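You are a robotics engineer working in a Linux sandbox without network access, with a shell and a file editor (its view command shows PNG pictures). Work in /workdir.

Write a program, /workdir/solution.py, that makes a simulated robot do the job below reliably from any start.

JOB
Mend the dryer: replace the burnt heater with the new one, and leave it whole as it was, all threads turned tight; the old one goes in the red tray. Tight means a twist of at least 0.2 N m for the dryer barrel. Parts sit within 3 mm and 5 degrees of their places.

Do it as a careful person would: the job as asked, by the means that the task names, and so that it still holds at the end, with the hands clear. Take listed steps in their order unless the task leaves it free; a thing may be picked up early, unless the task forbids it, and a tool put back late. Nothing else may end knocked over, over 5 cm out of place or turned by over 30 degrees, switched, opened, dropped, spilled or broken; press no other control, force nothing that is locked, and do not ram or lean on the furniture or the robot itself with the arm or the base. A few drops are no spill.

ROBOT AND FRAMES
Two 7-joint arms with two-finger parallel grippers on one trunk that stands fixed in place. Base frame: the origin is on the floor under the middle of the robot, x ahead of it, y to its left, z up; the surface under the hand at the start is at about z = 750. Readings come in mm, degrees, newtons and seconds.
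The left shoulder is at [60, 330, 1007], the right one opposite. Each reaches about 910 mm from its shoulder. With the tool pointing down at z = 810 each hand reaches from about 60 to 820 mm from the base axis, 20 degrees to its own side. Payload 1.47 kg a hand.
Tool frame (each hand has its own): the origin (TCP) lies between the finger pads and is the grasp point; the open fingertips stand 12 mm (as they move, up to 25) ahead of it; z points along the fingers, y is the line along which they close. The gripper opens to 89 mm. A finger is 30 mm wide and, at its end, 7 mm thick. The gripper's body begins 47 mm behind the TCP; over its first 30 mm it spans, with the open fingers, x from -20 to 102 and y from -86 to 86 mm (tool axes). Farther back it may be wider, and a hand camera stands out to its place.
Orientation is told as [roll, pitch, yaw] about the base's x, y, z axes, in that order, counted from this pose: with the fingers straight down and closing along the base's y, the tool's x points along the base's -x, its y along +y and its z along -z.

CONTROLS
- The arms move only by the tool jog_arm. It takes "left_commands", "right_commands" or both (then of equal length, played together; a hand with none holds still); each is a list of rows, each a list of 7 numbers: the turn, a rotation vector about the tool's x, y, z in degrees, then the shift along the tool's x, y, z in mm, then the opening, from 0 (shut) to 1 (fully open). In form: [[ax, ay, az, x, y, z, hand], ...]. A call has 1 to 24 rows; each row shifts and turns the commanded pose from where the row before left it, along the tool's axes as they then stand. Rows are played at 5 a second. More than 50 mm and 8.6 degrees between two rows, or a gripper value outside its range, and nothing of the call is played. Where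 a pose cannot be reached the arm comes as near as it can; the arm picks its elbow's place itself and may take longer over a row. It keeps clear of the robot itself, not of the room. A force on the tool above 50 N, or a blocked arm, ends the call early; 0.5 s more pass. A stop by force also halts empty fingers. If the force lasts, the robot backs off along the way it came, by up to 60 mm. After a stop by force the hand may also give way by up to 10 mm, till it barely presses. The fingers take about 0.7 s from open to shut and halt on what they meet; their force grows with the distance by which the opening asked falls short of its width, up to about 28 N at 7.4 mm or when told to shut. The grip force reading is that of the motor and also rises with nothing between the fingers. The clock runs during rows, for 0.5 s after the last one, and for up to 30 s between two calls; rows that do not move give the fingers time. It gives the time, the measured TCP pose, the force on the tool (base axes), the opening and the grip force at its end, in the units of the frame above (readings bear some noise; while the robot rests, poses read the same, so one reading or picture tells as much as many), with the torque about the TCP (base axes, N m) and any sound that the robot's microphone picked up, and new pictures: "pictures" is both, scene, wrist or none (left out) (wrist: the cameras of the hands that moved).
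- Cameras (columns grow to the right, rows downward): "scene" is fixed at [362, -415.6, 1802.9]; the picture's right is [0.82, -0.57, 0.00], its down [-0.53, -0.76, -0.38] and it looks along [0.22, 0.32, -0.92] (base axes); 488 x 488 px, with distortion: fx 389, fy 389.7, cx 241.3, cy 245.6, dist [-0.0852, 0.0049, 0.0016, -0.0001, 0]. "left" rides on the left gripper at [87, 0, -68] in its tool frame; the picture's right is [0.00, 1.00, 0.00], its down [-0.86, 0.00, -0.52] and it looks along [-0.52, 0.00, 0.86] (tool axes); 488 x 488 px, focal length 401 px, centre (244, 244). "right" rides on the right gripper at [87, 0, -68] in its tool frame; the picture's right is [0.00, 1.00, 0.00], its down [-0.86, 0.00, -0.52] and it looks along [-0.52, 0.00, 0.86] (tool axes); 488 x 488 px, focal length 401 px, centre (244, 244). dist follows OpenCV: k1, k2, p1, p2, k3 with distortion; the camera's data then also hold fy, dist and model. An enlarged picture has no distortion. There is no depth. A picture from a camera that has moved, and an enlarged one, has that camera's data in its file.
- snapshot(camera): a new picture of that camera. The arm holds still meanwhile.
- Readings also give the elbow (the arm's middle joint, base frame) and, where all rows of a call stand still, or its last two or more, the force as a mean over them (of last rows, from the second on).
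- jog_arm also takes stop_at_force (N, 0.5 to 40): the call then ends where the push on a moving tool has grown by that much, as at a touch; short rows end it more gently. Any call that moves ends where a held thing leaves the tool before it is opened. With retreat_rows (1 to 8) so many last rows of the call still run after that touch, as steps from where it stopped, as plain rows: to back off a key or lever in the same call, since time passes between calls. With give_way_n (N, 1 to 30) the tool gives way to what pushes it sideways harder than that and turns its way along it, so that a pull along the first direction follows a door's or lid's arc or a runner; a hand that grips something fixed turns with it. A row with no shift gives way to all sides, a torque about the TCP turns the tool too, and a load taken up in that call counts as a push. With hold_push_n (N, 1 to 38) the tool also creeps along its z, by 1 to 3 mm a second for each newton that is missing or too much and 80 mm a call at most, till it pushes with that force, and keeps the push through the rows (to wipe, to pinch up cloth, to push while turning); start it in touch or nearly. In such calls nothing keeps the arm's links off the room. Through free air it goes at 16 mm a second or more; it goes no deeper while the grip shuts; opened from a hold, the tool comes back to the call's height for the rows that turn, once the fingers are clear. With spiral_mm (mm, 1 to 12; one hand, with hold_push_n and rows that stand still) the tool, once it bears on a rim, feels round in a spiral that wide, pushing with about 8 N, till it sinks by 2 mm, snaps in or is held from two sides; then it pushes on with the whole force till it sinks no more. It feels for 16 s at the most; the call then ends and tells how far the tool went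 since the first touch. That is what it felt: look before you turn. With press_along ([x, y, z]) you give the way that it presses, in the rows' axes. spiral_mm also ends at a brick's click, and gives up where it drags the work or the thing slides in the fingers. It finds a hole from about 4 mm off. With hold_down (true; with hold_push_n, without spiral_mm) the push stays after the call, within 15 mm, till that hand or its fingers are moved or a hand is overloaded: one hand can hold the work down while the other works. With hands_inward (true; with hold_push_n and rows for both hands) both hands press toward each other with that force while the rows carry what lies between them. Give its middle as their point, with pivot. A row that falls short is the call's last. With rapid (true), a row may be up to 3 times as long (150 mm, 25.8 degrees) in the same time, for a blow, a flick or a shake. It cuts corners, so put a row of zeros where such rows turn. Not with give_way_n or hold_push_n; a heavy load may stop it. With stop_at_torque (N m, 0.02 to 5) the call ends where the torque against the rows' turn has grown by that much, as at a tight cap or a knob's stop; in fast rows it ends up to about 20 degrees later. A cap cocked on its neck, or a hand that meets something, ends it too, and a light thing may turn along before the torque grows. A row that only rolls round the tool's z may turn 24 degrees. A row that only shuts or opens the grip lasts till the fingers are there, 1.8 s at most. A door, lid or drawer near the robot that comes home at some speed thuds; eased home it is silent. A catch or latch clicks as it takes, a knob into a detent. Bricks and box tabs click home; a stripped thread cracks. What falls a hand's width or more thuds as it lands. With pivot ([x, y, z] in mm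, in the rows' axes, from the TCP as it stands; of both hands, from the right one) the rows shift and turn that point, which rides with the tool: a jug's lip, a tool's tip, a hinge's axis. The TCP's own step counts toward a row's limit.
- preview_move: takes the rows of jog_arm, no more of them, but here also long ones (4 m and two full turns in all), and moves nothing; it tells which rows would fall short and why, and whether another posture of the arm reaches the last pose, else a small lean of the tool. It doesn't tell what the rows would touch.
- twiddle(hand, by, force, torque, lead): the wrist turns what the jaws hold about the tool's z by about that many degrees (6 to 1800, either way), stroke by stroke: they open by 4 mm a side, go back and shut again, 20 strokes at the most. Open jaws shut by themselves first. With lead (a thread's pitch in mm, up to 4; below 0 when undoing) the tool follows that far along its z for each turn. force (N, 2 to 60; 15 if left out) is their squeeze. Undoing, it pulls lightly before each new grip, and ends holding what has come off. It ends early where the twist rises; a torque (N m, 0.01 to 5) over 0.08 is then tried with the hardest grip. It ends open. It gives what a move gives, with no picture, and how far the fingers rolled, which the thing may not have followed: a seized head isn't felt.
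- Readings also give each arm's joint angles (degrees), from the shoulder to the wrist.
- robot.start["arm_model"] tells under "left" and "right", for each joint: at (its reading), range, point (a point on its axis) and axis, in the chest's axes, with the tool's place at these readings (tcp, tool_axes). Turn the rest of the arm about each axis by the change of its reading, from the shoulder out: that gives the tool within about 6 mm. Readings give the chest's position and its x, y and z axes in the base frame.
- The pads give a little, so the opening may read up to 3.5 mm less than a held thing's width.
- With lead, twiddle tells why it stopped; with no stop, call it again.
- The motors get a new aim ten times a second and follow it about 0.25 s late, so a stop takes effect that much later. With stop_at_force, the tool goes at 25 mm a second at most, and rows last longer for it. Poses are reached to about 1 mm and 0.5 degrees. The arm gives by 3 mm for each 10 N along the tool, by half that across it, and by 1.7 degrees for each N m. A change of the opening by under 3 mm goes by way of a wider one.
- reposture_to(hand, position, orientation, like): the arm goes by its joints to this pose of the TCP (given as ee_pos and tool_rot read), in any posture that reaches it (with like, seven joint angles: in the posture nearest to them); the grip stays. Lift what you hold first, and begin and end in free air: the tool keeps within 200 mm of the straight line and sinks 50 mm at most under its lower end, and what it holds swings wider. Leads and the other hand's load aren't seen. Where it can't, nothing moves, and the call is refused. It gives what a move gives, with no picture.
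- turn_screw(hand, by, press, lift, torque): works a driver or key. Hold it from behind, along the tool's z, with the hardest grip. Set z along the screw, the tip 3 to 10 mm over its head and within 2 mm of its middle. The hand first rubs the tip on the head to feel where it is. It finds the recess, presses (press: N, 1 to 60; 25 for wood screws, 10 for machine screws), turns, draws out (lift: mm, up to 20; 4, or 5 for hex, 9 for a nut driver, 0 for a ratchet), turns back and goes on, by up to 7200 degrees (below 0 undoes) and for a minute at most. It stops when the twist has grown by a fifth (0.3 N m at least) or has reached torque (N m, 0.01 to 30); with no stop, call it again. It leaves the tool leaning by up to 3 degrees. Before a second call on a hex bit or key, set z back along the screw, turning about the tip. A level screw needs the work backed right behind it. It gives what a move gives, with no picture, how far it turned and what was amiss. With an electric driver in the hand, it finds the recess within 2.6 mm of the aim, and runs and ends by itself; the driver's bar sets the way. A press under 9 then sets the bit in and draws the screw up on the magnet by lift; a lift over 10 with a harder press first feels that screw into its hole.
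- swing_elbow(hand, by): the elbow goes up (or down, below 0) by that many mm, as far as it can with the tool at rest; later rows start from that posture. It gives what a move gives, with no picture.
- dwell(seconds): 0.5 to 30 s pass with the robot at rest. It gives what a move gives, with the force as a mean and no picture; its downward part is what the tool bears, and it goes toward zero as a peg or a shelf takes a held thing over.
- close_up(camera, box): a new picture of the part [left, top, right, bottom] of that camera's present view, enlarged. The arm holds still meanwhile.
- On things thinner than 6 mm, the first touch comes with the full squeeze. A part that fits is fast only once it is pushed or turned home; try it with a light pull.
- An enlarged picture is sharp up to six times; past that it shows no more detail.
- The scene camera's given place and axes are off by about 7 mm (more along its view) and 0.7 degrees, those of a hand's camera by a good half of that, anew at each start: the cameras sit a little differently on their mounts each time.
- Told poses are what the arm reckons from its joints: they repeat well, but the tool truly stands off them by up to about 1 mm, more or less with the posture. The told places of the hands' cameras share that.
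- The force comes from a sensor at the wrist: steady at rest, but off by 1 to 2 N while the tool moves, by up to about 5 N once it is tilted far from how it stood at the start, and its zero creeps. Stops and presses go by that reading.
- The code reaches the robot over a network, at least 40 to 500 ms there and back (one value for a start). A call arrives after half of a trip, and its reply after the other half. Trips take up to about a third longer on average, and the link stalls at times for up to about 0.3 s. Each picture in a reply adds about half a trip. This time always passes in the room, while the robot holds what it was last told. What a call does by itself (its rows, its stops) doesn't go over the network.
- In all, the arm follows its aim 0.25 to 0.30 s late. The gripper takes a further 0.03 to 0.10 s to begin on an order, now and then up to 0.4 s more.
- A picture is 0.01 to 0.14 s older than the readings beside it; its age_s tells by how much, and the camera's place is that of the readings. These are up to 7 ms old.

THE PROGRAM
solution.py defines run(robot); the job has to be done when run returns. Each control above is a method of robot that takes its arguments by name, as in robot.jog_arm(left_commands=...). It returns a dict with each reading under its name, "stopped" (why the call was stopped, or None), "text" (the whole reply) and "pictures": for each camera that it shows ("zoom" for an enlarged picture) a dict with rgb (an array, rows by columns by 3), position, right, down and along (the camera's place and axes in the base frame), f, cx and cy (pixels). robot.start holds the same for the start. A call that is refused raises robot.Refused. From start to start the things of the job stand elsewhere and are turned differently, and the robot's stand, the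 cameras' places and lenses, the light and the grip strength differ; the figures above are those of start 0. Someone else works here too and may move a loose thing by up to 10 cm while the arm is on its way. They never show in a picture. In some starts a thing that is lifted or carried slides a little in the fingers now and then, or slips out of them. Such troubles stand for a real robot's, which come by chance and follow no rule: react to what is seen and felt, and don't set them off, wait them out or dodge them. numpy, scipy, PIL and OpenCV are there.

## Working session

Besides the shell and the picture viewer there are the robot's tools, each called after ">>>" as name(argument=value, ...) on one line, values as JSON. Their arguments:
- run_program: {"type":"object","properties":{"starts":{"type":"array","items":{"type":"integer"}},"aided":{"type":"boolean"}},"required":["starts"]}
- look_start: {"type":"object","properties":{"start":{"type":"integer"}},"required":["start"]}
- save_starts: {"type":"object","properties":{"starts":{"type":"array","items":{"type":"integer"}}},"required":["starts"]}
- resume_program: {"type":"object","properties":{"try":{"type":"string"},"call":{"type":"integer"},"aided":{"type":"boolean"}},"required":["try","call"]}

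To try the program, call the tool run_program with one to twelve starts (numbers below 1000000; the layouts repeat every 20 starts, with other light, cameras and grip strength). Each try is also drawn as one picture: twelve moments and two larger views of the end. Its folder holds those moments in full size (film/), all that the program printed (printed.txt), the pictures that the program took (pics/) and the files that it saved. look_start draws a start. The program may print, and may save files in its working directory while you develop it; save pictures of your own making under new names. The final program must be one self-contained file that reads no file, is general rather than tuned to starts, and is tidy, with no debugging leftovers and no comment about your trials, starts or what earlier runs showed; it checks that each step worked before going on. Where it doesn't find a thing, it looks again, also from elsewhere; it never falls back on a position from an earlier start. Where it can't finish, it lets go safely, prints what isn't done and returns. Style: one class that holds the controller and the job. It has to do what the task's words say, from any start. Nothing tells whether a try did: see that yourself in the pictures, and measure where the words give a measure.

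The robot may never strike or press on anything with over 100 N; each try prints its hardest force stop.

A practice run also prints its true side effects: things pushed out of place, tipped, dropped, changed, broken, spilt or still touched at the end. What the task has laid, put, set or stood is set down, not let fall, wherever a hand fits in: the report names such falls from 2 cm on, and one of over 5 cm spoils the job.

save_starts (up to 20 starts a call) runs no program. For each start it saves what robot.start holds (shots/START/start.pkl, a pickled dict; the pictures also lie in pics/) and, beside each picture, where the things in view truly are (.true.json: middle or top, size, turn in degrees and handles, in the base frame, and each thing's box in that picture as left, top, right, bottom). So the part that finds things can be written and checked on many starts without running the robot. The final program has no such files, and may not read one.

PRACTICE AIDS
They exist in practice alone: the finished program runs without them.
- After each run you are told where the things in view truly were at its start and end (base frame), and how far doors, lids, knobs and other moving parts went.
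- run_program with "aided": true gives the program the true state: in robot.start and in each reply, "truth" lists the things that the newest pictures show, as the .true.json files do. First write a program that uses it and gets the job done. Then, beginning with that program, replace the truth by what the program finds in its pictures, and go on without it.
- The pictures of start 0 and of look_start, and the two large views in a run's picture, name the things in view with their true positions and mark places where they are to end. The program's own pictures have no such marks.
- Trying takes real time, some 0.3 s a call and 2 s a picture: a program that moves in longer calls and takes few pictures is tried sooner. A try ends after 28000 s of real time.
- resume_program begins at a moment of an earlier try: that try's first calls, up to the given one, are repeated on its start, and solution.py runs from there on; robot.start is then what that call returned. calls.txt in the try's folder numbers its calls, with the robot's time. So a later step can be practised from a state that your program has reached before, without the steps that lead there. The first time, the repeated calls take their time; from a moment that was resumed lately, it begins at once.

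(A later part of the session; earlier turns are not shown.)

>>> run_program(starts=[1,5,10,16], aided=true)

```text
start 1: the program ran to its end; ended at 295 s after 169 calls; force stops 0; side effects: none; picture: runs/011_start1/film.png
truly, at the start (base frame, mm): new heater middle [571.0, 146.0, 782.0], turned 157.0 degrees; front grille middle [480.0, -85.0, 874.0], turned -90.0 degrees; dryer barrel middle [480.0, -85.0, 849.0], turned -90.0 degrees; dryer nozzle middle [480.0, -85.0, 903.0], turned -90.0 degrees; red tray top [548.0, -334.0, 754.0], turned -81.0 degrees; spare dryer body middle [480.0, -144.0, 793.0], turned -90.0 degrees; heater board middle [518.0, 120.0, 754.0], turned -104.0 degrees; dryer jig middle [480.0, -130.0, 775.0], turned -90.0 degrees; red tray middle [548.0, -334.0, 765.0], turned -81.0 degrees; spray trigger middle [736.0, -130.0, 917.0], turned to -0.0 degrees (shut 0.0, open 20.0)
truly, at the end (base frame, mm): new heater middle [479.0, -85.0, 838.0], turned 146.0 degrees; front grille middle [479.0, -86.0, 874.0], turned -95.0 degrees; dryer barrel middle [479.0, -85.0, 850.0], turned -168.0 degrees; dryer nozzle middle [479.0, -85.0, 904.0], turned -168.0 degrees; burnt heater middle [549.0, -333.0, 778.0], turned -91.0 degrees; red tray top [548.0, -334.0, 754.0], turned -81.0 degrees; spare dryer body middle [479.0, -143.0, 793.0], turned -90.0 degrees; dryer jig middle [480.0, -130.0, 775.0], turned -90.0 degrees; spray bottle middle [715.0, -136.0, 853.0], turned -165.0 degrees; heater board middle [518.0, 120.0, 754.0], turned -104.0 degrees; red cloth middle [732.0, -31.0, 761.0], its own corners [[675.0, -86.0, 756.0], [659.0, -74.0, 757.0], [794.0, -71.0, 759.0], [808.0, -64.0, 756.0]], 43%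 lying open; red tray middle [548.0, -334.0, 765.0], turned -81.0 degrees; tray middle [760.0, -67.0, 759.0], turned -93.0 degrees; middle desk drawer middle [520.0, -302.0, 628.0], slid to 0.0 (shut 0.0, open 350.0); kettle switch middle [878.0, 34.0, 947.0], turned to 0.0 degrees (shut 0.0, open 14.0); left desk drawer middle [520.0, 328.0, 628.0], slid to 0.0 (shut 0.0, open 350.0)
truly, parts that move: spray trigger turns from 0 (shut) to 20 (open) degrees: -0 at the start, -0 to -0 on the way, -0 at the end; middle desk drawer slides from 0 (shut) to 350 (open) mm: 0 at the start, 0 to 0 on the way, 0 at the end; kettle switch turns from 0 (shut) to 14 (open) degrees: 0 at the start, 0 to 0 on the way, 0 at the end; left desk drawer slides from 0 (shut) to 350 (open) mm: 0 at the start, 0 to 0 on the way, 0 at the end; kettle lid turns from 0 (shut) to 80 (open) degrees: -0 at the start, -0 to -0 on the way, -0 at the end
0.4, -0.6, -0.3] Mz 0.03 w 56.4 27.7 J7 93.7 
roll -4 t 271.4 [479.1, -86.0, 887.1] [0.0, -0.1, 73.1] F [-0.2, -0.4, -0.1] Mz 0.01 w 56.4 27.7 J7 97.6 
roll -4 t 272.6 [479.1, -86.0, 887.1] [0.0, 0.0, 69.2] F [-0.2, -0.4, -0.2] Mz 0.02 w 56.4 27.3 J7 101.2 
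roll -4 t 273.7 [479.1, -86.0, 887.1] [0.0, 0.0, 64.9] F [0.1, -0.2, -0.1] Mz 0.03 w 56.4 27.7 J7 105.2 
roll -4 t 274.8 [479.0, -86.0, 887.1] [0.0, 0.0, 61.1] F [0.3, 0.1, -0.1] Mz 0.04 w 56.4 27.7 J7 108.9 
roll -4 t 275.9 [479.0, -85.9, 887.0] [0.0, 0.0, 57.2] F [0.0, -0.2, -0.2] Mz 0.02 w 56.4 27.5 J7 112.6 
roll -4 t 277.1 [479.0, -85.9, 887.0] [0.0, 0.0, 53.1] F [-0.3, -0.2, -0.2] Mz 0.03 w 56.4 27.0 J7 116.5 
roll -4 t 278.2 [479.0, -85.9, 887.0] [0.0, 0.0, 48.9] F [-0.2, 0.0, -0.2] Mz 0.01 w 56.4 27.8 J7 120.5 
roll -4 t 279.4 [479.0, -85.9, 887.0] [0.0, 0.0, 45.1] F [0.3, -0.1, -0.2] Mz 0.04 w 56.4 27.9 J7 124.1 
roll -4 t 280.5 [478.9, -85.9, 887.0] [0.0, 0.0, 40.9] F [0.0, -0.2, -0.4] Mz 0.02 w 56.4 27.9 J7 128.0 
roll -4 t 281.6 [479.0, -85.8, 886.8] [0.0, 0.0, 37.1] F [-0.1, -0.3, -0.2] Mz 0.04 w 56.4 27.5 J7 131.7 
roll -4 t 282.8 [479.0, -85.8, 886.8] [0.0, 0.0, 33.2] F [0.1, -0.5, -0.3] Mz 0.01 w 56.4 27.9 J7 135.4 
roll -4 t 283.9 [479.0, -85.8, 886.8] [0.0, 0.0, 29.2] F [0.2, -0.3, -0.2] Mz 0.02 w 56.4 27.4 J7 139.3 
roll -4 t 285.0 [479.0, -85.7, 886.8] [0.0, 0.0, 25.1] F [-0.4, -0.2, -0.3] Mz 0.02 w 56.4 27.5 J7 142.9 
roll -4 t 286.2 [479.0, -85.7, 886.8] [0.0, 0.0, 21.2] F [-0.2, -0.3, -0.3] Mz 0.02 w 56.4 27.6 J7 146.6 
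roll -4 t 287.3 [479.0, -85.7, 886.7] [0.0, 0.0, 17.1] F [0.2, -0.1, -0.3] Mz 0.02 w 56.4 28.1 J7 150.6 
roll -4 t 288.4 [479.0, -85.6, 886.7] [0.0, 0.0, 13.0] F [0.5, -0.1, -0.2] Mz 0.04 w 56.4 28.2 J7 154.6 
roll -4 t 289.6 [479.0, -85.6, 886.7] [0.0, 0.0, 9.1] F [0.0, -0.1, -0.3] Mz 0.02 w 56.4 28.1 J7 158.3 
roll -4 t 290.7 [479.0, -85.6, 886.7] [0.0, 0.0, 5.2] F [-0.2, -0.2, -0.4] Mz 0.01 w 56.4 27.8 J7 162.1 
grip t 292.2 [479.0, -85.6, 886.7] [0.0, 0.0, 5.2] F [0.0, -0.2, -0.4] Mz 0.0 w 75.6 0.1 J7 162.1 
move t 294.0 [478.7, -86.1, 960.7] [0.0, 0.0, 5.2] F [0.2, -0.4, -0.5] Mz 0.0 w 75.6 0.1 J7 164.0 
   pic p31_r_end
       front grille [479.0, -86.0, 874.0] yaw -95.0 tilt 0 rel [  0.3   0.1 -86.7]
       dryer barrel [479.0, -85.0, 850.0] yaw -168.0 tilt 0 rel [   0.3    1.1 -110.7]
       dryer nozzle [479.0, -85.0, 904.0] yaw -168.0 tilt 0 rel [  0.3   1.1 -56.7]
       spare dryer body [479.0, -143.0, 793.0] yaw -90.0 tilt 0 rel [   0.3  -56.9 -167.7]

start 5: the program ran to its end; ended at 222 s after 147 calls; force stops 0; side effects: none; picture: runs/011_start5/film.png
truly, at the start (base frame, mm): new heater middle [573.0, 175.0, 774.0], turned 142.0 degrees; front grille middle [630.0, 15.0, 874.0], turned -90.0 degrees; dryer barrel middle [630.0, 15.0, 849.0], turned -90.0 degrees; dryer nozzle middle [630.0, 15.0, 903.0], turned -90.0 degrees; red tray top [716.0, -241.0, 754.0], turned -96.0 degrees; spare dryer body middle [630.0, -44.0, 793.0], turned -90.0 degrees
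truly, at the end (base frame, mm): new heater middle [629.0, 15.0, 838.0], turned 89.0 degrees; front grille middle [629.0, 16.0, 874.0], turned -90.0 degrees; dryer barrel middle [630.0, 15.0, 849.0], turned -85.0 degrees; dryer nozzle middle [630.0, 15.0, 903.0], turned -85.0 degrees; burnt heater middle [717.0, -242.0, 778.0], turned -92.0 degrees; red tray top [716.0, -241.0, 754.0], turned -96.0 degrees; spare dryer body middle [629.0, -43.0, 793.0], turned -90.0 degrees; dryer jig middle [630.0, -30.0, 775.0], turned -90.0 degrees; spray bottle middle [865.0, -36.0, 853.0], turned -165.0 degrees; heater board middle [679.0, 290.0, 754.0], turned -103.0 degrees; red cloth middle [882.0, 69.0, 761.0], its own corners [[825.0, 14.0, 756.0], [809.0, 25.0, 757.0], [944.0, 29.0, 759.0], [958.0, 36.0, 756.0]], 43% lying open; red tray middle [716.0, -241.0, 765.0], turned -96.0 degrees; tray middle [910.0, 33.0, 759.0], turned -93.0 degrees; middle desk drawer middle [670.0, -202.0, 628.0], slid to 0.0 (shut 0.0, open 350.0); kettle switch middle [1028.0, 134.0, 947.0], turned to 0.0 degrees (shut 0.0, open 14.0); left desk drawer middle [670.0, 428.0, 628.0], slid to 0.0 (shut 0.0, open 350.0)
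truly, parts that move: middle desk drawer slides from 0 (shut) to 350 (open) mm: 0 at the start, 0 to 0 on the way, 0 at the end; kettle switch turns from 0 (shut) to 14 (open) degrees: 0 at the start, 0 to 0 on the way, 0 at the end; left desk drawer slides from 0 (shut) to 350 (open) mm: 0 at the start, 0 to 0 on the way, 0 at the end
2.9] [0.0, 0.0, 89.9] F [0.2, -1.9, 0.4] Mz 0.03 w 55.6 26.9 J7 122.6 
grip t 194.6 [629.2, 15.8, 882.9] [0.0, 0.0, 89.9] F [0.1, 0.0, 0.4] Mz 0.0 w 76.0 0.1 J7 122.6 
roll 270 t 197.6 [628.8, 15.9, 882.0] [0.0, 0.2, 0.2] F [-0.5, 0.1, 0.0] Mz 0.0 w 76.0 0.0 J7 -132.0 
grip t 199.3 [628.9, 15.5, 882.8] [0.2, 0.1, 0.0] F [-0.4, -1.0, -0.3] Mz 0.0 w 56.8 27.2 J7 -132.0 
move t 200.1 [628.9, 15.5, 882.7] [0.2, 0.1, 0.0] F [-1.1, -1.0, 1.8] Mz 0.0 w 56.8 26.9 J7 -132.0 
roll -270 t 203.1 [629.4, 15.3, 881.3] [0.2, 0.2, 89.7] F [0.3, -1.8, 1.1] Mz -0.01 w 56.8 27.1 J7 122.6 
grip t 204.1 [629.3, 15.3, 881.1] [0.2, 0.1, 89.9] F [-0.1, 0.3, 0.4] Mz -0.01 w 76.0 0.1 J7 122.3 
roll 270 t 207.9 [629.1, 15.5, 881.0] [0.2, -0.1, 0.0] F [0.1, 0.0, 0.4] Mz -0.01 w 76.0 0.0 J7 -131.9 
grip t 209.7 [629.1, 15.1, 881.2] [0.2, -0.1, 0.0] F [-0.6, -0.6, 3.0] Mz 0.0 w 55.6 26.8 J7 -131.9 
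move t 210.5 [629.1, 15.1, 881.2] [0.2, -0.1, 0.0] F [-0.8, -0.6, 4.1] Mz -0.01 w 55.6 26.6 J7 -131.9 
roll -235 t 213.1 [629.1, 15.0, 880.2] [0.0, 0.1, 124.8] F [1.3, -0.6, 3.9] Mz 0.02 w 55.6 26.5 J7 89.7 
roll -4 t 213.9 [629.3, 14.7, 880.2] [0.0, 0.0, 120.9] F [1.4, 0.6, 3.0] Mz 0.04 w 55.6 26.7 J7 93.2 
roll -4 t 214.7 [629.1, 14.7, 880.2] [-0.1, -0.1, 116.7] F [2.0, 0.8, 2.4] Mz 0.04 w 55.6 26.4 J7 97.0 
roll -4 t 215.4 [629.1, 14.7, 880.2] [-0.1, -0.1, 113.1] F [1.6, 0.0, 2.8] Mz 0.09 w 55.6 27.0 J7 100.4 
roll -4 t 216.2 [629.2, 14.7, 880.1] [0.0, -0.1, 109.1] F [1.6, 0.4, 2.4] Mz 0.14 w 55.6 26.8 J7 104.1 
roll -4 t 217.1 [629.3, 14.6, 880.0] [0.1, -0.1, 105.1] F [1.6, 0.2, 2.9] Mz 0.19 w 55.6 26.6 J7 107.8 
roll -4 t 217.8 [629.4, 14.6, 880.0] [0.1, -0.1, 101.3] F [1.3, 0.5, 3.0] Mz 0.25 w 55.6 26.2 J7 111.3 
roll -4 t 218.6 [629.3, 14.7, 880.0] [0.1, -0.1, 97.5] F [1.7, -0.5, 2.7] Mz 0.3 w 55.6 27.0 J7 114.9 
roll -4 t 219.4 [629.3, 14.7, 880.0] [0.1, -0.1, 93.8] F [1.6, 0.2, 3.0] Mz 0.34 w 55.6 26.5 J7 118.3 
grip t 220.4 [629.2, 14.8, 878.5] [0.1, -0.1, 93.2] F [0.8, -0.1, 0.0] Mz -0.01 w 76.0 0.1 J7 118.8 
move t 222.2 [629.1, 14.9, 959.2] [0.1, -0.1, 93.3] F [0.2, 0.1, 0.3] Mz -0.01 w 76.0 0.1 J7 118.6 
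   pic p31_r_end
       front grille [629.0, 16.0, 874.0] yaw -90.0 tilt 0 rel [ -0.1   1.1 -85.2]
       dryer barrel [630.0, 15.0, 849.0] yaw -85.0 tilt 0 rel [ 9.000e-01  1.000e-01 -1.102e+02]
       dryer nozzle [630.0, 15.0, 903.0] yaw -85.0 tilt 0 rel [  0.9   0.1 -56.2]
       spare dryer body [629.0, -43.0, 793.0] yaw -90.0 tilt 0 rel [-1.000e-01 -5.790e+01 -1.662e+02]

start 10: the program ran to its end; ended at 244 s after 169 calls; force stops 0; side effects: none; picture: runs/011_start10/film.png
truly, at the start (base frame, mm): new heater middle [498.0, 132.0, 780.0], turned 111.0 degrees; front grille middle [480.0, -35.0, 874.0], turned -90.0 degrees; dryer barrel middle [480.0, -35.0, 849.0], turned -90.0 degrees; dryer nozzle middle [480.0, -35.0, 903.0], turned -90.0 degrees; red tray top [557.0, -307.0, 754.0], turned -94.0 degrees; spare dryer body middle [480.0, -94.0, 793.0], turned -90.0 degrees; dryer jig middle [480.0, -80.0, 775.0], turned -90.0 degrees; red tray middle [557.0, -307.0, 765.0], turned -94.0 degrees; spray trigger middle [736.0, -80.0, 917.0], turned to -0.0 degrees (shut 0.0, open 20.0); heater board middle [545.0, 190.0, 754.0], turned -101.0 degrees
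truly, at the end (base frame, mm): new heater middle [480.0, -36.0, 838.0], turned 79.0 degrees; front grille middle [479.0, -36.0, 874.0], turned -124.0 degrees; dryer barrel middle [480.0, -36.0, 855.0], turned 1.0 degrees; dryer nozzle middle [480.0, -36.0, 909.0], turned 1.0 degrees; burnt heater middle [557.0, -308.0, 778.0], turned -89.0 degrees; red tray top [557.0, -307.0, 754.0], turned -94.0 degrees; spare dryer body middle [480.0, -94.0, 793.0], turned -89.0 degrees; dryer jig middle [480.0, -80.0, 775.0], turned -90.0 degrees; spray bottle middle [715.0, -86.0, 853.0], turned -165.0 degrees; heater board middle [545.0, 191.0, 754.0], turned -101.0 degrees; red cloth middle [732.0, 19.0, 761.0], its own corners [[675.0, -36.0, 756.0], [659.0, -24.0, 757.0], [794.0, -21.0, 759.0], [808.0, -14.0, 756.0]], 43% lying open; red tray middle [557.0, -307.0, 765.0], turned -94.0 degrees; tray middle [760.0, -17.0, 759.0], turned -93.0 degrees; middle desk drawer middle [520.0, -252.0, 628.0], slid to 0.0 (shut 0.0, open 350.0); kettle switch middle [878.0, 84.0, 947.0], turned to 0.0 degrees (shut 0.0, open 14.0); left desk drawer middle [520.0, 378.0, 628.0], slid to 0.0 (shut 0.0, open 350.0)
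truly, parts that move: spray trigger turns from 0 (shut) to 20 (open) degrees: -0 at the start, -0 to -0 on the way, -0 at the end; middle desk drawer slides from 0 (shut) to 350 (open) mm: 0 at the start, 0 to 0 on the way, 0 at the end; kettle switch turns from 0 (shut) to 14 (open) degrees: 0 at the start, 0 to 0 on the way, 0 at the end; left desk drawer slides from 0 (shut) to 350 (open) mm: 0 at the start, 0 to 0 on the way, 0 at the end
137.8 
roll -4 t 225.8 [480.2, -36.3, 953.1] [0.1, -0.1, 76.9] F [0.1, 0.2, 0.3] Mz 0.0 w 0.0 18.1 J7 141.9 
roll -4 t 226.7 [480.2, -36.3, 953.1] [0.1, -0.1, 73.1] F [0.0, 0.0, 0.3] Mz 0.0 w 0.0 18.2 J7 145.7 
roll -4 t 227.6 [480.2, -36.3, 953.1] [0.1, -0.1, 69.0] F [0.0, 0.0, 0.1] Mz 0.0 w 0.0 17.7 J7 149.7 
roll -4 t 228.4 [480.2, -36.3, 953.1] [0.1, -0.1, 64.9] F [0.2, 0.4, 0.2] Mz 0.0 w 0.0 18.0 J7 153.7 
roll -4 t 229.3 [480.3, -36.4, 953.2] [0.1, -0.2, 61.1] F [-0.1, 0.1, 0.0] Mz 0.0 w 0.0 17.4 J7 157.5 
roll -4 t 230.2 [480.2, -36.3, 953.2] [0.1, -0.2, 57.1] F [0.0, 0.1, 0.3] Mz 0.0 w 0.0 18.4 J7 161.4 
roll -4 t 231.0 [480.2, -36.3, 953.2] [0.1, -0.2, 52.8] F [0.1, 0.1, 0.1] Mz 0.0 w 0.0 18.2 J7 165.6 
roll -4 t 231.9 [480.2, -36.3, 953.2] [0.4, 0.2, 49.0] F [0.0, 0.2, 0.1] Mz 0.0 w 0.0 17.9 J7 169.3 
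roll -4 t 232.8 [480.4, -36.5, 953.1] [0.0, 0.5, 45.0] F [0.0, 0.4, 0.1] Mz 0.0 w 0.0 17.5 J7 173.6 
roll -4 t 233.6 [480.8, -36.6, 952.6] [-0.1, 0.1, 41.0] F [0.2, -0.1, 0.1] Mz 0.0 w 0.0 18.5 J7 175.4 
roll -4 t 234.5 [480.6, -37.1, 952.9] [0.0, 0.1, 36.9] F [0.0, 0.0, -0.1] Mz 0.01 w 0.0 17.9 J7 175.4 
roll -4 t 235.4 [480.3, -36.2, 952.9] [0.1, 0.2, 33.1] F [0.2, 0.1, 0.0] Mz 0.0 w 0.0 17.4 J7 174.4 
roll -4 t 236.3 [480.8, -36.7, 952.9] [0.1, 0.1, 29.1] F [0.2, 0.1, 0.3] Mz 0.0 w 0.0 18.5 J7 174.5 
roll -4 t 237.1 [481.5, -37.3, 952.9] [0.2, 0.1, 25.0] F [0.0, 0.1, -0.2] Mz 0.0 w 0.0 18.2 J7 174.6 
roll -4 t 238.0 [480.1, -36.3, 952.6] [0.2, 0.1, 20.8] F [0.2, 0.2, 0.0] Mz -0.01 w 0.0 18.1 J7 175.3 
roll -4 t 238.9 [480.9, -36.9, 952.9] [0.2, 0.0, 16.9] F [-0.1, 0.1, 0.2] Mz 0.0 w 0.0 17.8 J7 175.3 
roll -4 t 239.8 [481.1, -36.4, 953.1] [0.1, 0.0, 13.0] F [0.0, 0.2, 0.2] Mz 0.0 w 0.0 17.8 J7 175.3 
roll -4 t 240.7 [481.1, -36.6, 952.9] [0.0, 0.1, 9.0] F [0.1, 0.3, 0.3] Mz 0.0 w 0.0 17.9 J7 175.2 
roll -4 t 241.5 [480.8, -36.0, 953.0] [0.1, 0.0, 4.8] F [0.0, 0.2, 0.1] Mz 0.0 w 0.0 18.2 J7 175.4 
grip t 243.0 [480.9, -36.8, 952.7] [0.1, 0.1, 4.8] F [0.0, 0.1, 0.1] Mz 0.0 w 75.2 0.0 J7 175.3 
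move t 243.8 [480.5, -35.9, 960.0] [0.0, 0.1, 4.8] F [0.2, 0.2, -0.1] Mz 0.0 w 75.2 0.0 J7 175.7 
   pic p31_r_end
       front grille [479.0, -36.0, 874.0] yaw -124.0 tilt 0 rel [ -1.5  -0.1 -86. ]
       dryer barrel [480.0, -36.0, 855.0] yaw 1.0 tilt 0 rel [-5.00e-01 -1.00e-01 -1.05e+02]
       dryer nozzle [480.0, -36.0, 909.0] yaw 1.0 tilt 0 rel [ -0.5  -0.1 -51. ]
       spare dryer body [480.0, -94.0, 793.0] yaw -89.0 tilt 0 rel [  -0.5  -58.1 -167. ]

start 16: the program ran to its end; ended at 245 s after 147 calls; force stops 0; side effects: none; picture: runs/011_start16/film.png
truly, at the start (base frame, mm): new heater middle [703.0, 251.0, 782.0], turned 33.0 degrees; front grille middle [630.0, -35.0, 874.0], turned -90.0 degrees; dryer barrel middle [630.0, -35.0, 849.0], turned -90.0 degrees; dryer nozzle middle [630.0, -35.0, 903.0], turned -90.0 degrees; burnt heater middle [630.0, -35.0, 838.0], turned -90.0 degrees; red tray top [684.0, -289.0, 754.0], turned -88.0 degrees; spare dryer body middle [630.0, -94.0, 793.0], turned -90.0 degrees; heater board middle [709.0, 220.0, 754.0], turned -70.0 degrees; dryer jig middle [630.0, -80.0, 775.0], turned -90.0 degrees
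truly, at the end (base frame, mm): new heater middle [629.0, -36.0, 838.0], turned 30.0 degrees; front grille middle [630.0, -36.0, 874.0], turned -85.0 degrees; dryer barrel middle [630.0, -36.0, 849.0], turned -85.0 degrees; dryer nozzle middle [630.0, -36.0, 903.0], turned -85.0 degrees; burnt heater middle [684.0, -289.0, 778.0], turned -89.0 degrees; spare dryer body middle [630.0, -94.0, 793.0], turned -90.0 degrees; dryer jig middle [630.0, -80.0, 775.0], turned -90.0 degrees; spray bottle middle [865.0, -86.0, 853.0], turned -165.0 degrees; red cloth middle [882.0, 19.0, 761.0], its own corners [[825.0, -36.0, 756.0], [809.0, -25.0, 757.0], [944.0, -21.0, 759.0], [958.0, -14.0, 756.0]], 43% lying open; heater board middle [709.0, 220.0, 754.0], turned -70.0 degrees; red tray middle [684.0, -289.0, 765.0], turned -88.0 degrees; tray middle [910.0, -17.0, 759.0], turned -93.0 degrees; middle desk drawer middle [670.0, -252.0, 628.0], slid to 0.0 (shut 0.0, open 350.0); kettle switch middle [1028.0, 84.0, 947.0], turned to 0.0 degrees (shut 0.0, open 14.0); left desk drawer middle [670.0, 378.0, 628.0], slid to 0.0 (shut 0.0, open 350.0)
truly, parts that move: middle desk drawer slides from 0 (shut) to 350 (open) mm: 0 at the start, 0 to 0 on the way, 0 at the end; kettle switch turns from 0 (shut) to 14 (open) degrees: 0 at the start, 0 to 0 on the way, 0 at the end; left desk drawer slides from 0 (shut) to 350 (open) mm: 0 at the start, 0 to 0 on the way, 0 at the end; kettle lid turns from 0 (shut) to 80 (open) degrees: -0 at the start, -0 to -0 on the way, -0 at the end
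4 [629.9, -35.9, 882.9] [0.0, -0.2, 90.0] F [0.7, 0.2, 0.8] Mz 0.02 w 56.0 24.7 J7 138.6 
grip t 214.6 [628.9, -36.7, 882.5] [0.0, -0.2, 90.0] F [0.1, 0.1, 0.2] Mz 0.0 w 76.0 0.1 J7 138.6 
roll 270 t 217.8 [629.3, -36.0, 882.4] [0.0, 0.2, 0.2] F [0.2, 0.0, 0.2] Mz 0.0 w 76.0 0.0 J7 -123.2 
grip t 219.7 [629.2, -35.6, 882.5] [0.0, 0.2, 0.0] F [0.4, 0.3, 0.1] Mz 0.0 w 56.8 25.5 J7 -123.0 
move t 220.6 [629.1, -35.9, 882.5] [0.1, 0.2, 0.1] F [0.7, 1.8, 1.7] Mz 0.0 w 56.8 24.1 J7 -123.0 
roll -270 t 223.8 [629.4, -36.3, 881.0] [-0.1, -0.3, 90.0] F [1.5, 1.3, 0.3] Mz 0.01 w 56.8 24.7 J7 139.2 
grip t 225.0 [629.5, -36.1, 881.0] [-0.1, -0.2, 90.0] F [0.4, -0.1, 0.1] Mz 0.0 w 75.2 0.1 J7 139.2 
roll 270 t 228.1 [629.4, -36.0, 881.0] [0.1, 0.2, 0.3] F [0.4, 0.3, -0.2] Mz -0.01 w 75.2 0.1 J7 -123.1 
grip t 230.0 [629.2, -35.7, 881.1] [0.0, 0.2, 0.1] F [0.1, 0.1, 0.2] Mz 0.01 w 55.7 24.5 J7 -122.9 
move t 231.0 [629.2, -35.7, 881.1] [0.0, 0.2, 0.1] F [0.1, -0.1, 2.3] Mz 0.01 w 55.7 25.3 J7 -122.9 
roll -235 t 233.8 [629.6, -36.0, 879.9] [0.0, 0.0, 124.8] F [0.7, 0.5, 1.0] Mz 0.05 w 55.7 25.0 J7 106.2 
roll -4 t 234.7 [629.6, -36.0, 879.9] [0.0, 0.0, 121.2] F [0.4, 0.5, 0.5] Mz 0.04 w 55.7 24.8 J7 109.7 
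roll -4 t 235.8 [629.6, -35.9, 879.9] [0.0, 0.0, 117.1] F [0.5, 0.4, 0.2] Mz 0.02 w 55.7 24.8 J7 113.6 
roll -4 t 236.8 [629.6, -35.9, 879.8] [0.0, 0.0, 113.2] F [0.3, 0.1, 0.1] Mz 0.11 w 55.7 24.3 J7 117.4 
roll -4 t 237.8 [629.6, -35.9, 879.8] [0.0, 0.0, 109.2] F [0.4, 0.0, 0.0] Mz 0.14 w 55.7 24.7 J7 121.2 
roll -4 t 238.8 [629.7, -35.9, 879.8] [0.0, 0.0, 105.6] F [0.8, -0.3, 0.2] Mz 0.19 w 55.7 24.8 J7 124.6 
roll -4 t 239.8 [629.7, -35.9, 879.8] [0.0, 0.1, 101.5] F [0.7, -0.3, 0.2] Mz 0.23 w 55.7 24.8 J7 128.5 
roll -4 t 240.8 [629.9, -35.9, 879.8] [0.0, 0.0, 97.5] F [0.6, 0.2, 0.1] Mz 0.31 w 55.7 24.6 J7 132.3 
roll -4 t 241.7 [630.1, -36.0, 879.8] [-0.1, 0.0, 93.8] F [2.6, 0.4, 0.0] Mz 0.36 w 55.7 24.0 J7 135.9 
grip t 243.2 [629.5, -35.9, 879.7] [0.3, 0.0, 93.0] F [0.2, 0.0, 0.1] Mz 0.01 w 76.0 0.0 J7 136.4 
move t 244.9 [629.1, -36.5, 959.8] [0.3, -0.1, 93.1] F [0.7, 0.0, -0.1] Mz 0.0 w 76.0 0.1 J7 133.2 
   pic p31_r_end
       front grille [630.0, -36.0, 874.0] yaw -85.0 tilt 0 rel [  0.9   0.5 -85.8]
       dryer barrel [630.0, -36.0, 849.0] yaw -85.0 tilt 0 rel [   0.9    0.5 -110.8]
       dryer nozzle [630.0, -36.0, 903.0] yaw -85.0 tilt 0 rel [  0.9   0.5 -56.8]
       spare dryer body [630.0, -94.0, 793.0] yaw -90.0 tilt 0 rel [   0.9  -57.5 -166.8]
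```

```bash
cd /workdir; ls runs
```

```text
002_start3
003_start3
004_start0
005_start0
006_start0
007_start0
008_start2
009_start2
010_start1
010_start10
010_start16
010_start5
011_start1
011_start10
011_start16
011_start5
```

```bash
cd /workdir; f(){ sed 's/\.0\b//g' runs/$1/printed.txt | grep -v "^roll -4" | cut -c1-140; }; f 011_start1 | sed -n '/p11_/,$p' | grep -v "^move\|^grip" ; echo; f 011_start1 | sed -n '/hoverbarrel/,$p' | head -24; echo ======; f 011_start10 | sed -n '/_r_barrel/,$p' | head -22
```

```text
   pic p11_r_heldbarrel
       dryer barrel [394, -430, 811] yaw -85 tilt 0 rel [ -0.2   0.6 -31.5]
       dryer nozzle [395, -430, 865] yaw -85 tilt 0 rel [ 0.8  0.6 22.5]
down t 87.8 [395.1, -430.5, 826.4] [0, 0, 0.2] F [0.1, -0.1, 0.4] Mz -0.01 w 56.8 27.1 J7 -159 STOP
   pic p12_r_stack
       heat shield [479, -85, 844] yaw -89 tilt 0 rel [ -1.5   0.1 -69.9]
       front grille [479, -85, 874] yaw -89 tilt 0 rel [ -1.5   0.1 -39.9]
   pic p13_r_lifted
       heat shield [479, -85, 852] yaw -89 tilt 0 rel [ -0.9   1.1 -15.4]
       burnt heater [480, -85, 838] yaw -91 tilt 0 rel [  0.1   1.1 -29.4]
   pic p14_r_heldshield
       heat shield [395, -310, 792] yaw -89 tilt 0 rel [ -0.5   0.4 -15.5]
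       front grille [395, -310, 822] yaw -89 tilt 0 rel [-0.5  0.4 14.5]
down t 115.1 [396.2, -310.8, 792.8] [0, 0.2, -0.2] F [0.1, -0.2, 0.4] Mz 0 w 47.2 28.3 J7 -144.6 STOP
   pic p15_r_old
       burnt heater [480, -85, 838] yaw -91 tilt 0 rel [  2.1  -1.2 -62.5]
   pic p16_r_heldold
       burnt heater [480, -84, 870] yaw -91 tilt 1 rel [  1.3   0.9 -15. ]
   pic p17_r_tray
       burnt heater [549, -333, 870] yaw -91 tilt 0 rel [  1.8   0.2 -15.5]
       red tray [548, -334, 765] yaw -81 tilt 0 rel [   0.8   -0.8 -120.5]
down t 135.3 [548.1, -333.8, 793.2] [0, -0.2, 0] F [0.3, 0, 0] Mz 0 w 38 27.8 J7 -169 STOP
   pic p18_r_intray
       burnt heater [549, -333, 778] yaw -91 tilt 0 rel [   1.5    0.4 -151.2]
       red tray [548, -334, 765] yaw -81 tilt 0 rel [   0.5   -0.6 -164.2]
   pic p19_r_parked
       heat shield [396, -310, 777] yaw -89 tilt 0 rel [   1.    60.5 -173.8]
       front grille [396, -310, 807] yaw -89 tilt 0 rel [   1.    60.5 -143.8]
       dryer barrel [395, -430, 795] yaw -85 tilt 0 rel [   0.   -59.5 -155.8]
heater was [571, 146, 782]
   pic p20_l_newwide
       new heater [571, 146, 782] yaw 157 tilt 0 rel [   0.3   -0.4 -117. ]
   pic p21_l_new
       new heater [571, 146, 782] yaw 157 tilt 0 rel [  0.8  -0.3 -62.6]
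roll -60 t 149.6 [569.8, 146.3, 845.1] [0.2, 0, 6.8] F [-0.7, -0.5, 0.2] Mz 0 w 70.8 0.1 J7 -156.9 
   pic p22_l_new
       new heater [571, 146, 782] yaw 157 tilt 0 rel [  1.2  -0.3 -63.1]
   pic p23_l_heldnew
       new heater [480, -85, 865] yaw 149 tilt 1 rel [  0.1   0.2 -15.1]
       spare dryer body [480, -143, 793] yaw -90 tilt 0 rel [  0.1 -57.8 -87.1]
fin error -1
down t 165.7 [479.8, -85.2, 853.6] [0.2, 0.1, -0.1] F [-1.1, 0.1, 0.5] Mz -0.01 w 37.6 27.3 J7 -137.3 STOP
   pic p24_l_newin
       new heater [480, -85, 838] yaw 149 tilt 0 rel [  0.3  -0.6 -62.2]
       spare dryer body [480, -143, 793] yaw -90 tilt 0 rel [   0.3  -58.6 -107.2]
   pic p25_r_shield
       heat shield [396, -310, 777] yaw -89 tilt 0 rel [  1.5   0.6 -73.5]
       front grille [396, -310, 807] yaw -89 tilt 0 rel [  1.5   0.6 -43.5]
   pic p26_r_hovershield
       new heater [480, -85, 838] yaw 149 tilt 0 rel [  0.3  -0.3 -79.3]
       heat shield [479, -84, 902] yaw -89 tilt 0 rel [ -0.7   0.7 -15.3]
       front grille [479, -84, 932] yaw -89 tilt 0 rel [-0.7  0.7 14.7]
down t 190.9 [480.4, -84.6, 872] [-0.1, 0.2, 0] F [-0.1, -0.1, 0.3] Mz -0.01 w 47.2 27.3 J7 -160.6 STOP
   pic p27_r_stack
       new heater [480, -85, 838] yaw 149 tilt 0 rel [  0.9   0.8 -76.6]
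       heat shield [479, -85, 844] yaw -89 tilt 0 rel [ -0.1   0.8 -70.6]
       front grille [479, -86, 874] yaw -89 tilt 0 rel [ -0.1  -0.2 -40.6]
   pic p28_r_barrel
       dryer barrel [395, -430, 795] yaw -85 tilt 0 rel [ 2.00e-01 -1.00e-01 -1.05e+02]
       dryer nozzle [395, -430, 849] yaw -85 tilt 0 rel [  0.2  -0.1 -51. ]
   pic p29_r_hoverbarrel
       front grille [479, -86, 874] yaw -89 tilt 0 rel [  0.1  -0.4 -96.1]
       dryer barrel [478, -85, 938] yaw -85 tilt 0 rel [ -0.9   0.6 -32.1]
       dryer nozzle [478, -85, 992] yaw -85 tilt 0 rel [-0.9  0.6 21.9]
down t 218.3 [479.1, -86.2, 892.7] [0, 0.1, 0] F [0.5, -0.3, -0.7] Mz 0 w 56.8 28.1 J7 -159.1 STOP
   pic p30_r_onthread
       dryer barrel [478, -85, 862] yaw -85 tilt 0 rel [ -1.1   1.2 -30.7]
roll -270 t 223.6 [478.8, -85, 891.4] [0.1, 0.2, 89.9] F [-0.2, 0.4, -0.8] Mz -0.01 w 56.8 27.5 J7 82.4 
roll 270 t 228.3 [478.6, -85.1, 891.9] [0, -0.1, 0.3] F [0, -0.1, -0.2] Mz 0 w 76 0.1 J7 -159.3 
roll -270 t 234.8 [479.3, -86.2, 890.1] [0, -0.2, 89.8] F [1.6, -0.8, -0.1] Mz 0.04 w 56.4 27.9 J7 82.2 
roll 270 t 239.5 [478.5, -85.5, 890.2] [-0.1, 0.1, 0.4] F [0.3, 0.2, -0.1] Mz 0 w 75.6 0 J7 -159.3 
roll -270 t 245.8 [478.5, -85.9, 888.9] [-0.2, -0.2, 90.2] F [0.9, -1, -0.1] Mz 0 w 56.8 28 J7 81.9 
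roll 270 t 250.6 [478.6, -85.7, 888.5] [-0.1, 0.1, 0.1] F [0.2, -0.2, 0] Mz 0 w 76 0 J7 -159.1 
roll -235 t 256.6 [479.1, -85.7, 887.5] [-0.1, -0.1, 125.2] F [0.5, -0.8, -0.1] Mz -0.02 w 56.4 27.7 J7 49.7 
   pic p31_r_end
       front grille [479, -86, 874] yaw -95 tilt 0 rel [  0.3   0.1 -86.7]
       dryer barrel [479, -85, 850] yaw -168 tilt 0 rel [   0.3    1.1 -110.7]
       dryer nozzle [479, -85, 904] yaw -168 tilt 0 rel [  0.3   1.1 -56.7]
       spare dryer body [479, -143, 793] yaw -90 tilt 0 rel [   0.3  -56.9 -167.7]

   pic p29_r_hoverbarrel
       front grille [479, -86, 874] yaw -89 tilt 0 rel [  0.1  -0.4 -96.1]
       dryer barrel [478, -85, 938] yaw -85 tilt 0 rel [ -0.9   0.6 -32.1]
       dryer nozzle [478, -85, 992] yaw -85 tilt 0 rel [-0.9  0.6 21.9]
down t 218.3 [479.1, -86.2, 892.7] [0, 0.1, 0] F [0.5, -0.3, -0.7] Mz 0 w 56.8 28.1 J7 -159.1 STOP
   pic p30_r_onthread
       dryer barrel [478, -85, 862] yaw -85 tilt 0 rel [ -1.1   1.2 -30.7]
move t 220.1 [479.1, -85.9, 891.8] [0, 0, 0] F [0.2, 0.1, -0.7] Mz 0 w 56.8 27.6 J7 -159.1 
roll -270 t 223.6 [478.8, -85, 891.4] [0.1, 0.2, 89.9] F [-0.2, 0.4, -0.8] Mz -0.01 w 56.8 27.5 J7 82.4 
grip t 224.9 [479.1, -85.2, 891.8] [0, 0.2, 90] F [0, -0.2, -0.2] Mz 0 w 75.6 0 J7 82.3 
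roll 270 t 228.3 [478.6, -85.1, 891.9] [0, -0.1, 0.3] F [0, -0.1, -0.2] Mz 0 w 76 0.1 J7 -159.3 
grip t 230.3 [478.7, -85.4, 891.7] [0, -0.1, 0] F [0.3, 0.3, -0.2] Mz 0 w 56.4 28.1 J7 -159.1 
move t 231.5 [478.7, -85.1, 891.7] [-0.1, -0.1, 0] F [-0.3, 0.2, 2.2] Mz -0.02 w 56.4 27.4 J7 -159 
roll -270 t 234.8 [479.3, -86.2, 890.1] [0, -0.2, 89.8] F [1.6, -0.8, -0.1] Mz 0.04 w 56.4 27.9 J7 82.2 
grip t 236.1 [478.8, -85.7, 889.8] [-0.1, -0.2, 89.9] F [0.2, -0.1, -0.2] Mz 0 w 75.6 0.1 J7 82.3 
roll 270 t 239.5 [478.5, -85.5, 890.2] [-0.1, 0.1, 0.4] F [0.3, 0.2, -0.1] Mz 0 w 75.6 0 J7 -159.3 
grip t 241.3 [478.6, -85.7, 890.1] [-0.1, 0.1, 0.1] F [0.2, -0.2, 0] Mz -0.01 w 56.8 27.3 J7 -159.1 
move t 242.5 [478.6, -85.7, 890.1] [-0.1, 0.1, 0.1] F [-0.5, -0.5, 2.4] Mz -0.01 w 56.8 28 J7 -159.1 
roll -270 t 245.8 [478.5, -85.9, 888.9] [-0.2, -0.2, 90.2] F [0.9, -1, -0.1] Mz 0 w 56.8 28 J7 81.9 
grip t 247.2 [478.6, -85.9, 888.9] [-0.2, -0.2, 90.2] F [0.3, 0.1, -0.3] Mz 0 w 75.6 0 J7 81.8 
roll 270 t 250.6 [478.6, -85.7, 888.5] [-0.1, 0.1, 0.1] F [0.2, -0.2, 0] Mz 0 w 76 0 J7 -159.1 
grip t 252.5 [478.5, -85.7, 888.6] [-0.1, 0.1, 0.1] F [-0.1, -0.1, -0.1] Mz -0.01 w 56.4 28.1 J7 -159.2 
move t 253.6 [478.5, -85.7, 888.6] [-0.1, 0.1, 0.1] F [-0.6, -0.5, 2.5] Mz 0 w 56.4 28 J7 -159.2 
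roll -235 t 256.6 [479.1, -85.7, 887.5] [-0.1, -0.1, 125.2] F [0.5, -0.8, -0.1] Mz -0.02 w 56.4 27.7 J7 49.7 
======
   pic p28_r_barrel
       dryer barrel [395, -381, 795] yaw -89 tilt 0 rel [   0.5   -0.4 -105.8]
       dryer nozzle [395, -381, 849] yaw -89 tilt 0 rel [  0.5  -0.4 -51.8]
move t 170.4 [394.4, -381.8, 900.7] [0, 0.2, 0] F [0.2, 0, 0.2] Mz -0.01 w 89 0 J7 -146.4 
move t 172.3 [393.8, -381.1, 826.3] [0, 0.2, 0] F [0.2, 0.1, 0.2] Mz 0 w 89 0 J7 -143.4 
grip t 174.1 [393.7, -381.1, 826.4] [0, 0.2, 0] F [0.2, -0.2, 0.2] Mz 0 w 57 23.5 J7 -143.4 
move t 176.4 [394.3, -380.8, 971.2] [0, 0.3, 0] F [0, -0.1, -0.5] Mz -0.01 w 57 23.9 J7 -148.1 
move t 179.8 [481.3, -35.5, 970.4] [0, 0, 0] F [-0.1, 0, -0.4] Mz 0 w 57 23.5 J7 -127.2 
   pic p29_r_hoverbarrel
       front grille [481, -36, 874] yaw -90 tilt 0 rel [ -0.3  -0.5 -96.4]
       dryer barrel [483, -36, 938] yaw -89 tilt 0 rel [  1.7  -0.5 -32.4]
       dryer nozzle [483, -36, 992] yaw -89 tilt 0 rel [ 1.7 -0.5 21.6]
down t 181.6 [481.7, -35.5, 958.8] [0, 0.2, 0] F [0, 0.1, 0.1] Mz 0 w 57 23.9 J7 -126.7 STOP
   pic p30_r_onthread
       dryer barrel [483, -36, 927] yaw -89 tilt 0 rel [  1.3  -0.5 -31.8]
move t 182.7 [480.8, -36, 958.6] [0.2, 0.1, 0] F [0.1, 0.7, 2.5] Mz -0.01 w 57 23.6 J7 -126.8 
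roll -270 t 185.8 [480.9, -35.8, 957.4] [0.1, -0.1, 90.1] F [0.1, 0.2, -0.4] Mz -0.01 w 57 23.8 J7 130 
grip t 187.1 [480.7, -36.5, 957.8] [0.1, 0, 89.9] F [0.1, 0.1, 0] Mz 0 w 75.2 0 J7 130 
roll 270 t 190.2 [480.8, -36.3, 958.2] [-0.1, -0.1, 0.2] F [0, 0.2, 0.3] Mz 0 w 75.2 0 J7 -127.5 
grip t 191.8 [481, -36.3, 957.4] [-0.1, 0, 0.1] F [-0.1, 0, 0] Mz 0 w 0 19.3 J7 -127.3 
move t 192.7 [480.7, -36.4, 955.4] [-0.1, 0, 0.1] F [0.1, 0.1, 0.1] Mz -0.01 w 0 19.8 J7 -127.3 
roll -270 t 195.8 [480.6, -36, 955.5] [0.2, -0.1, 89.7] F [-0.1, 0, 0] Mz 0 w 0 20 J7 129.9 
```

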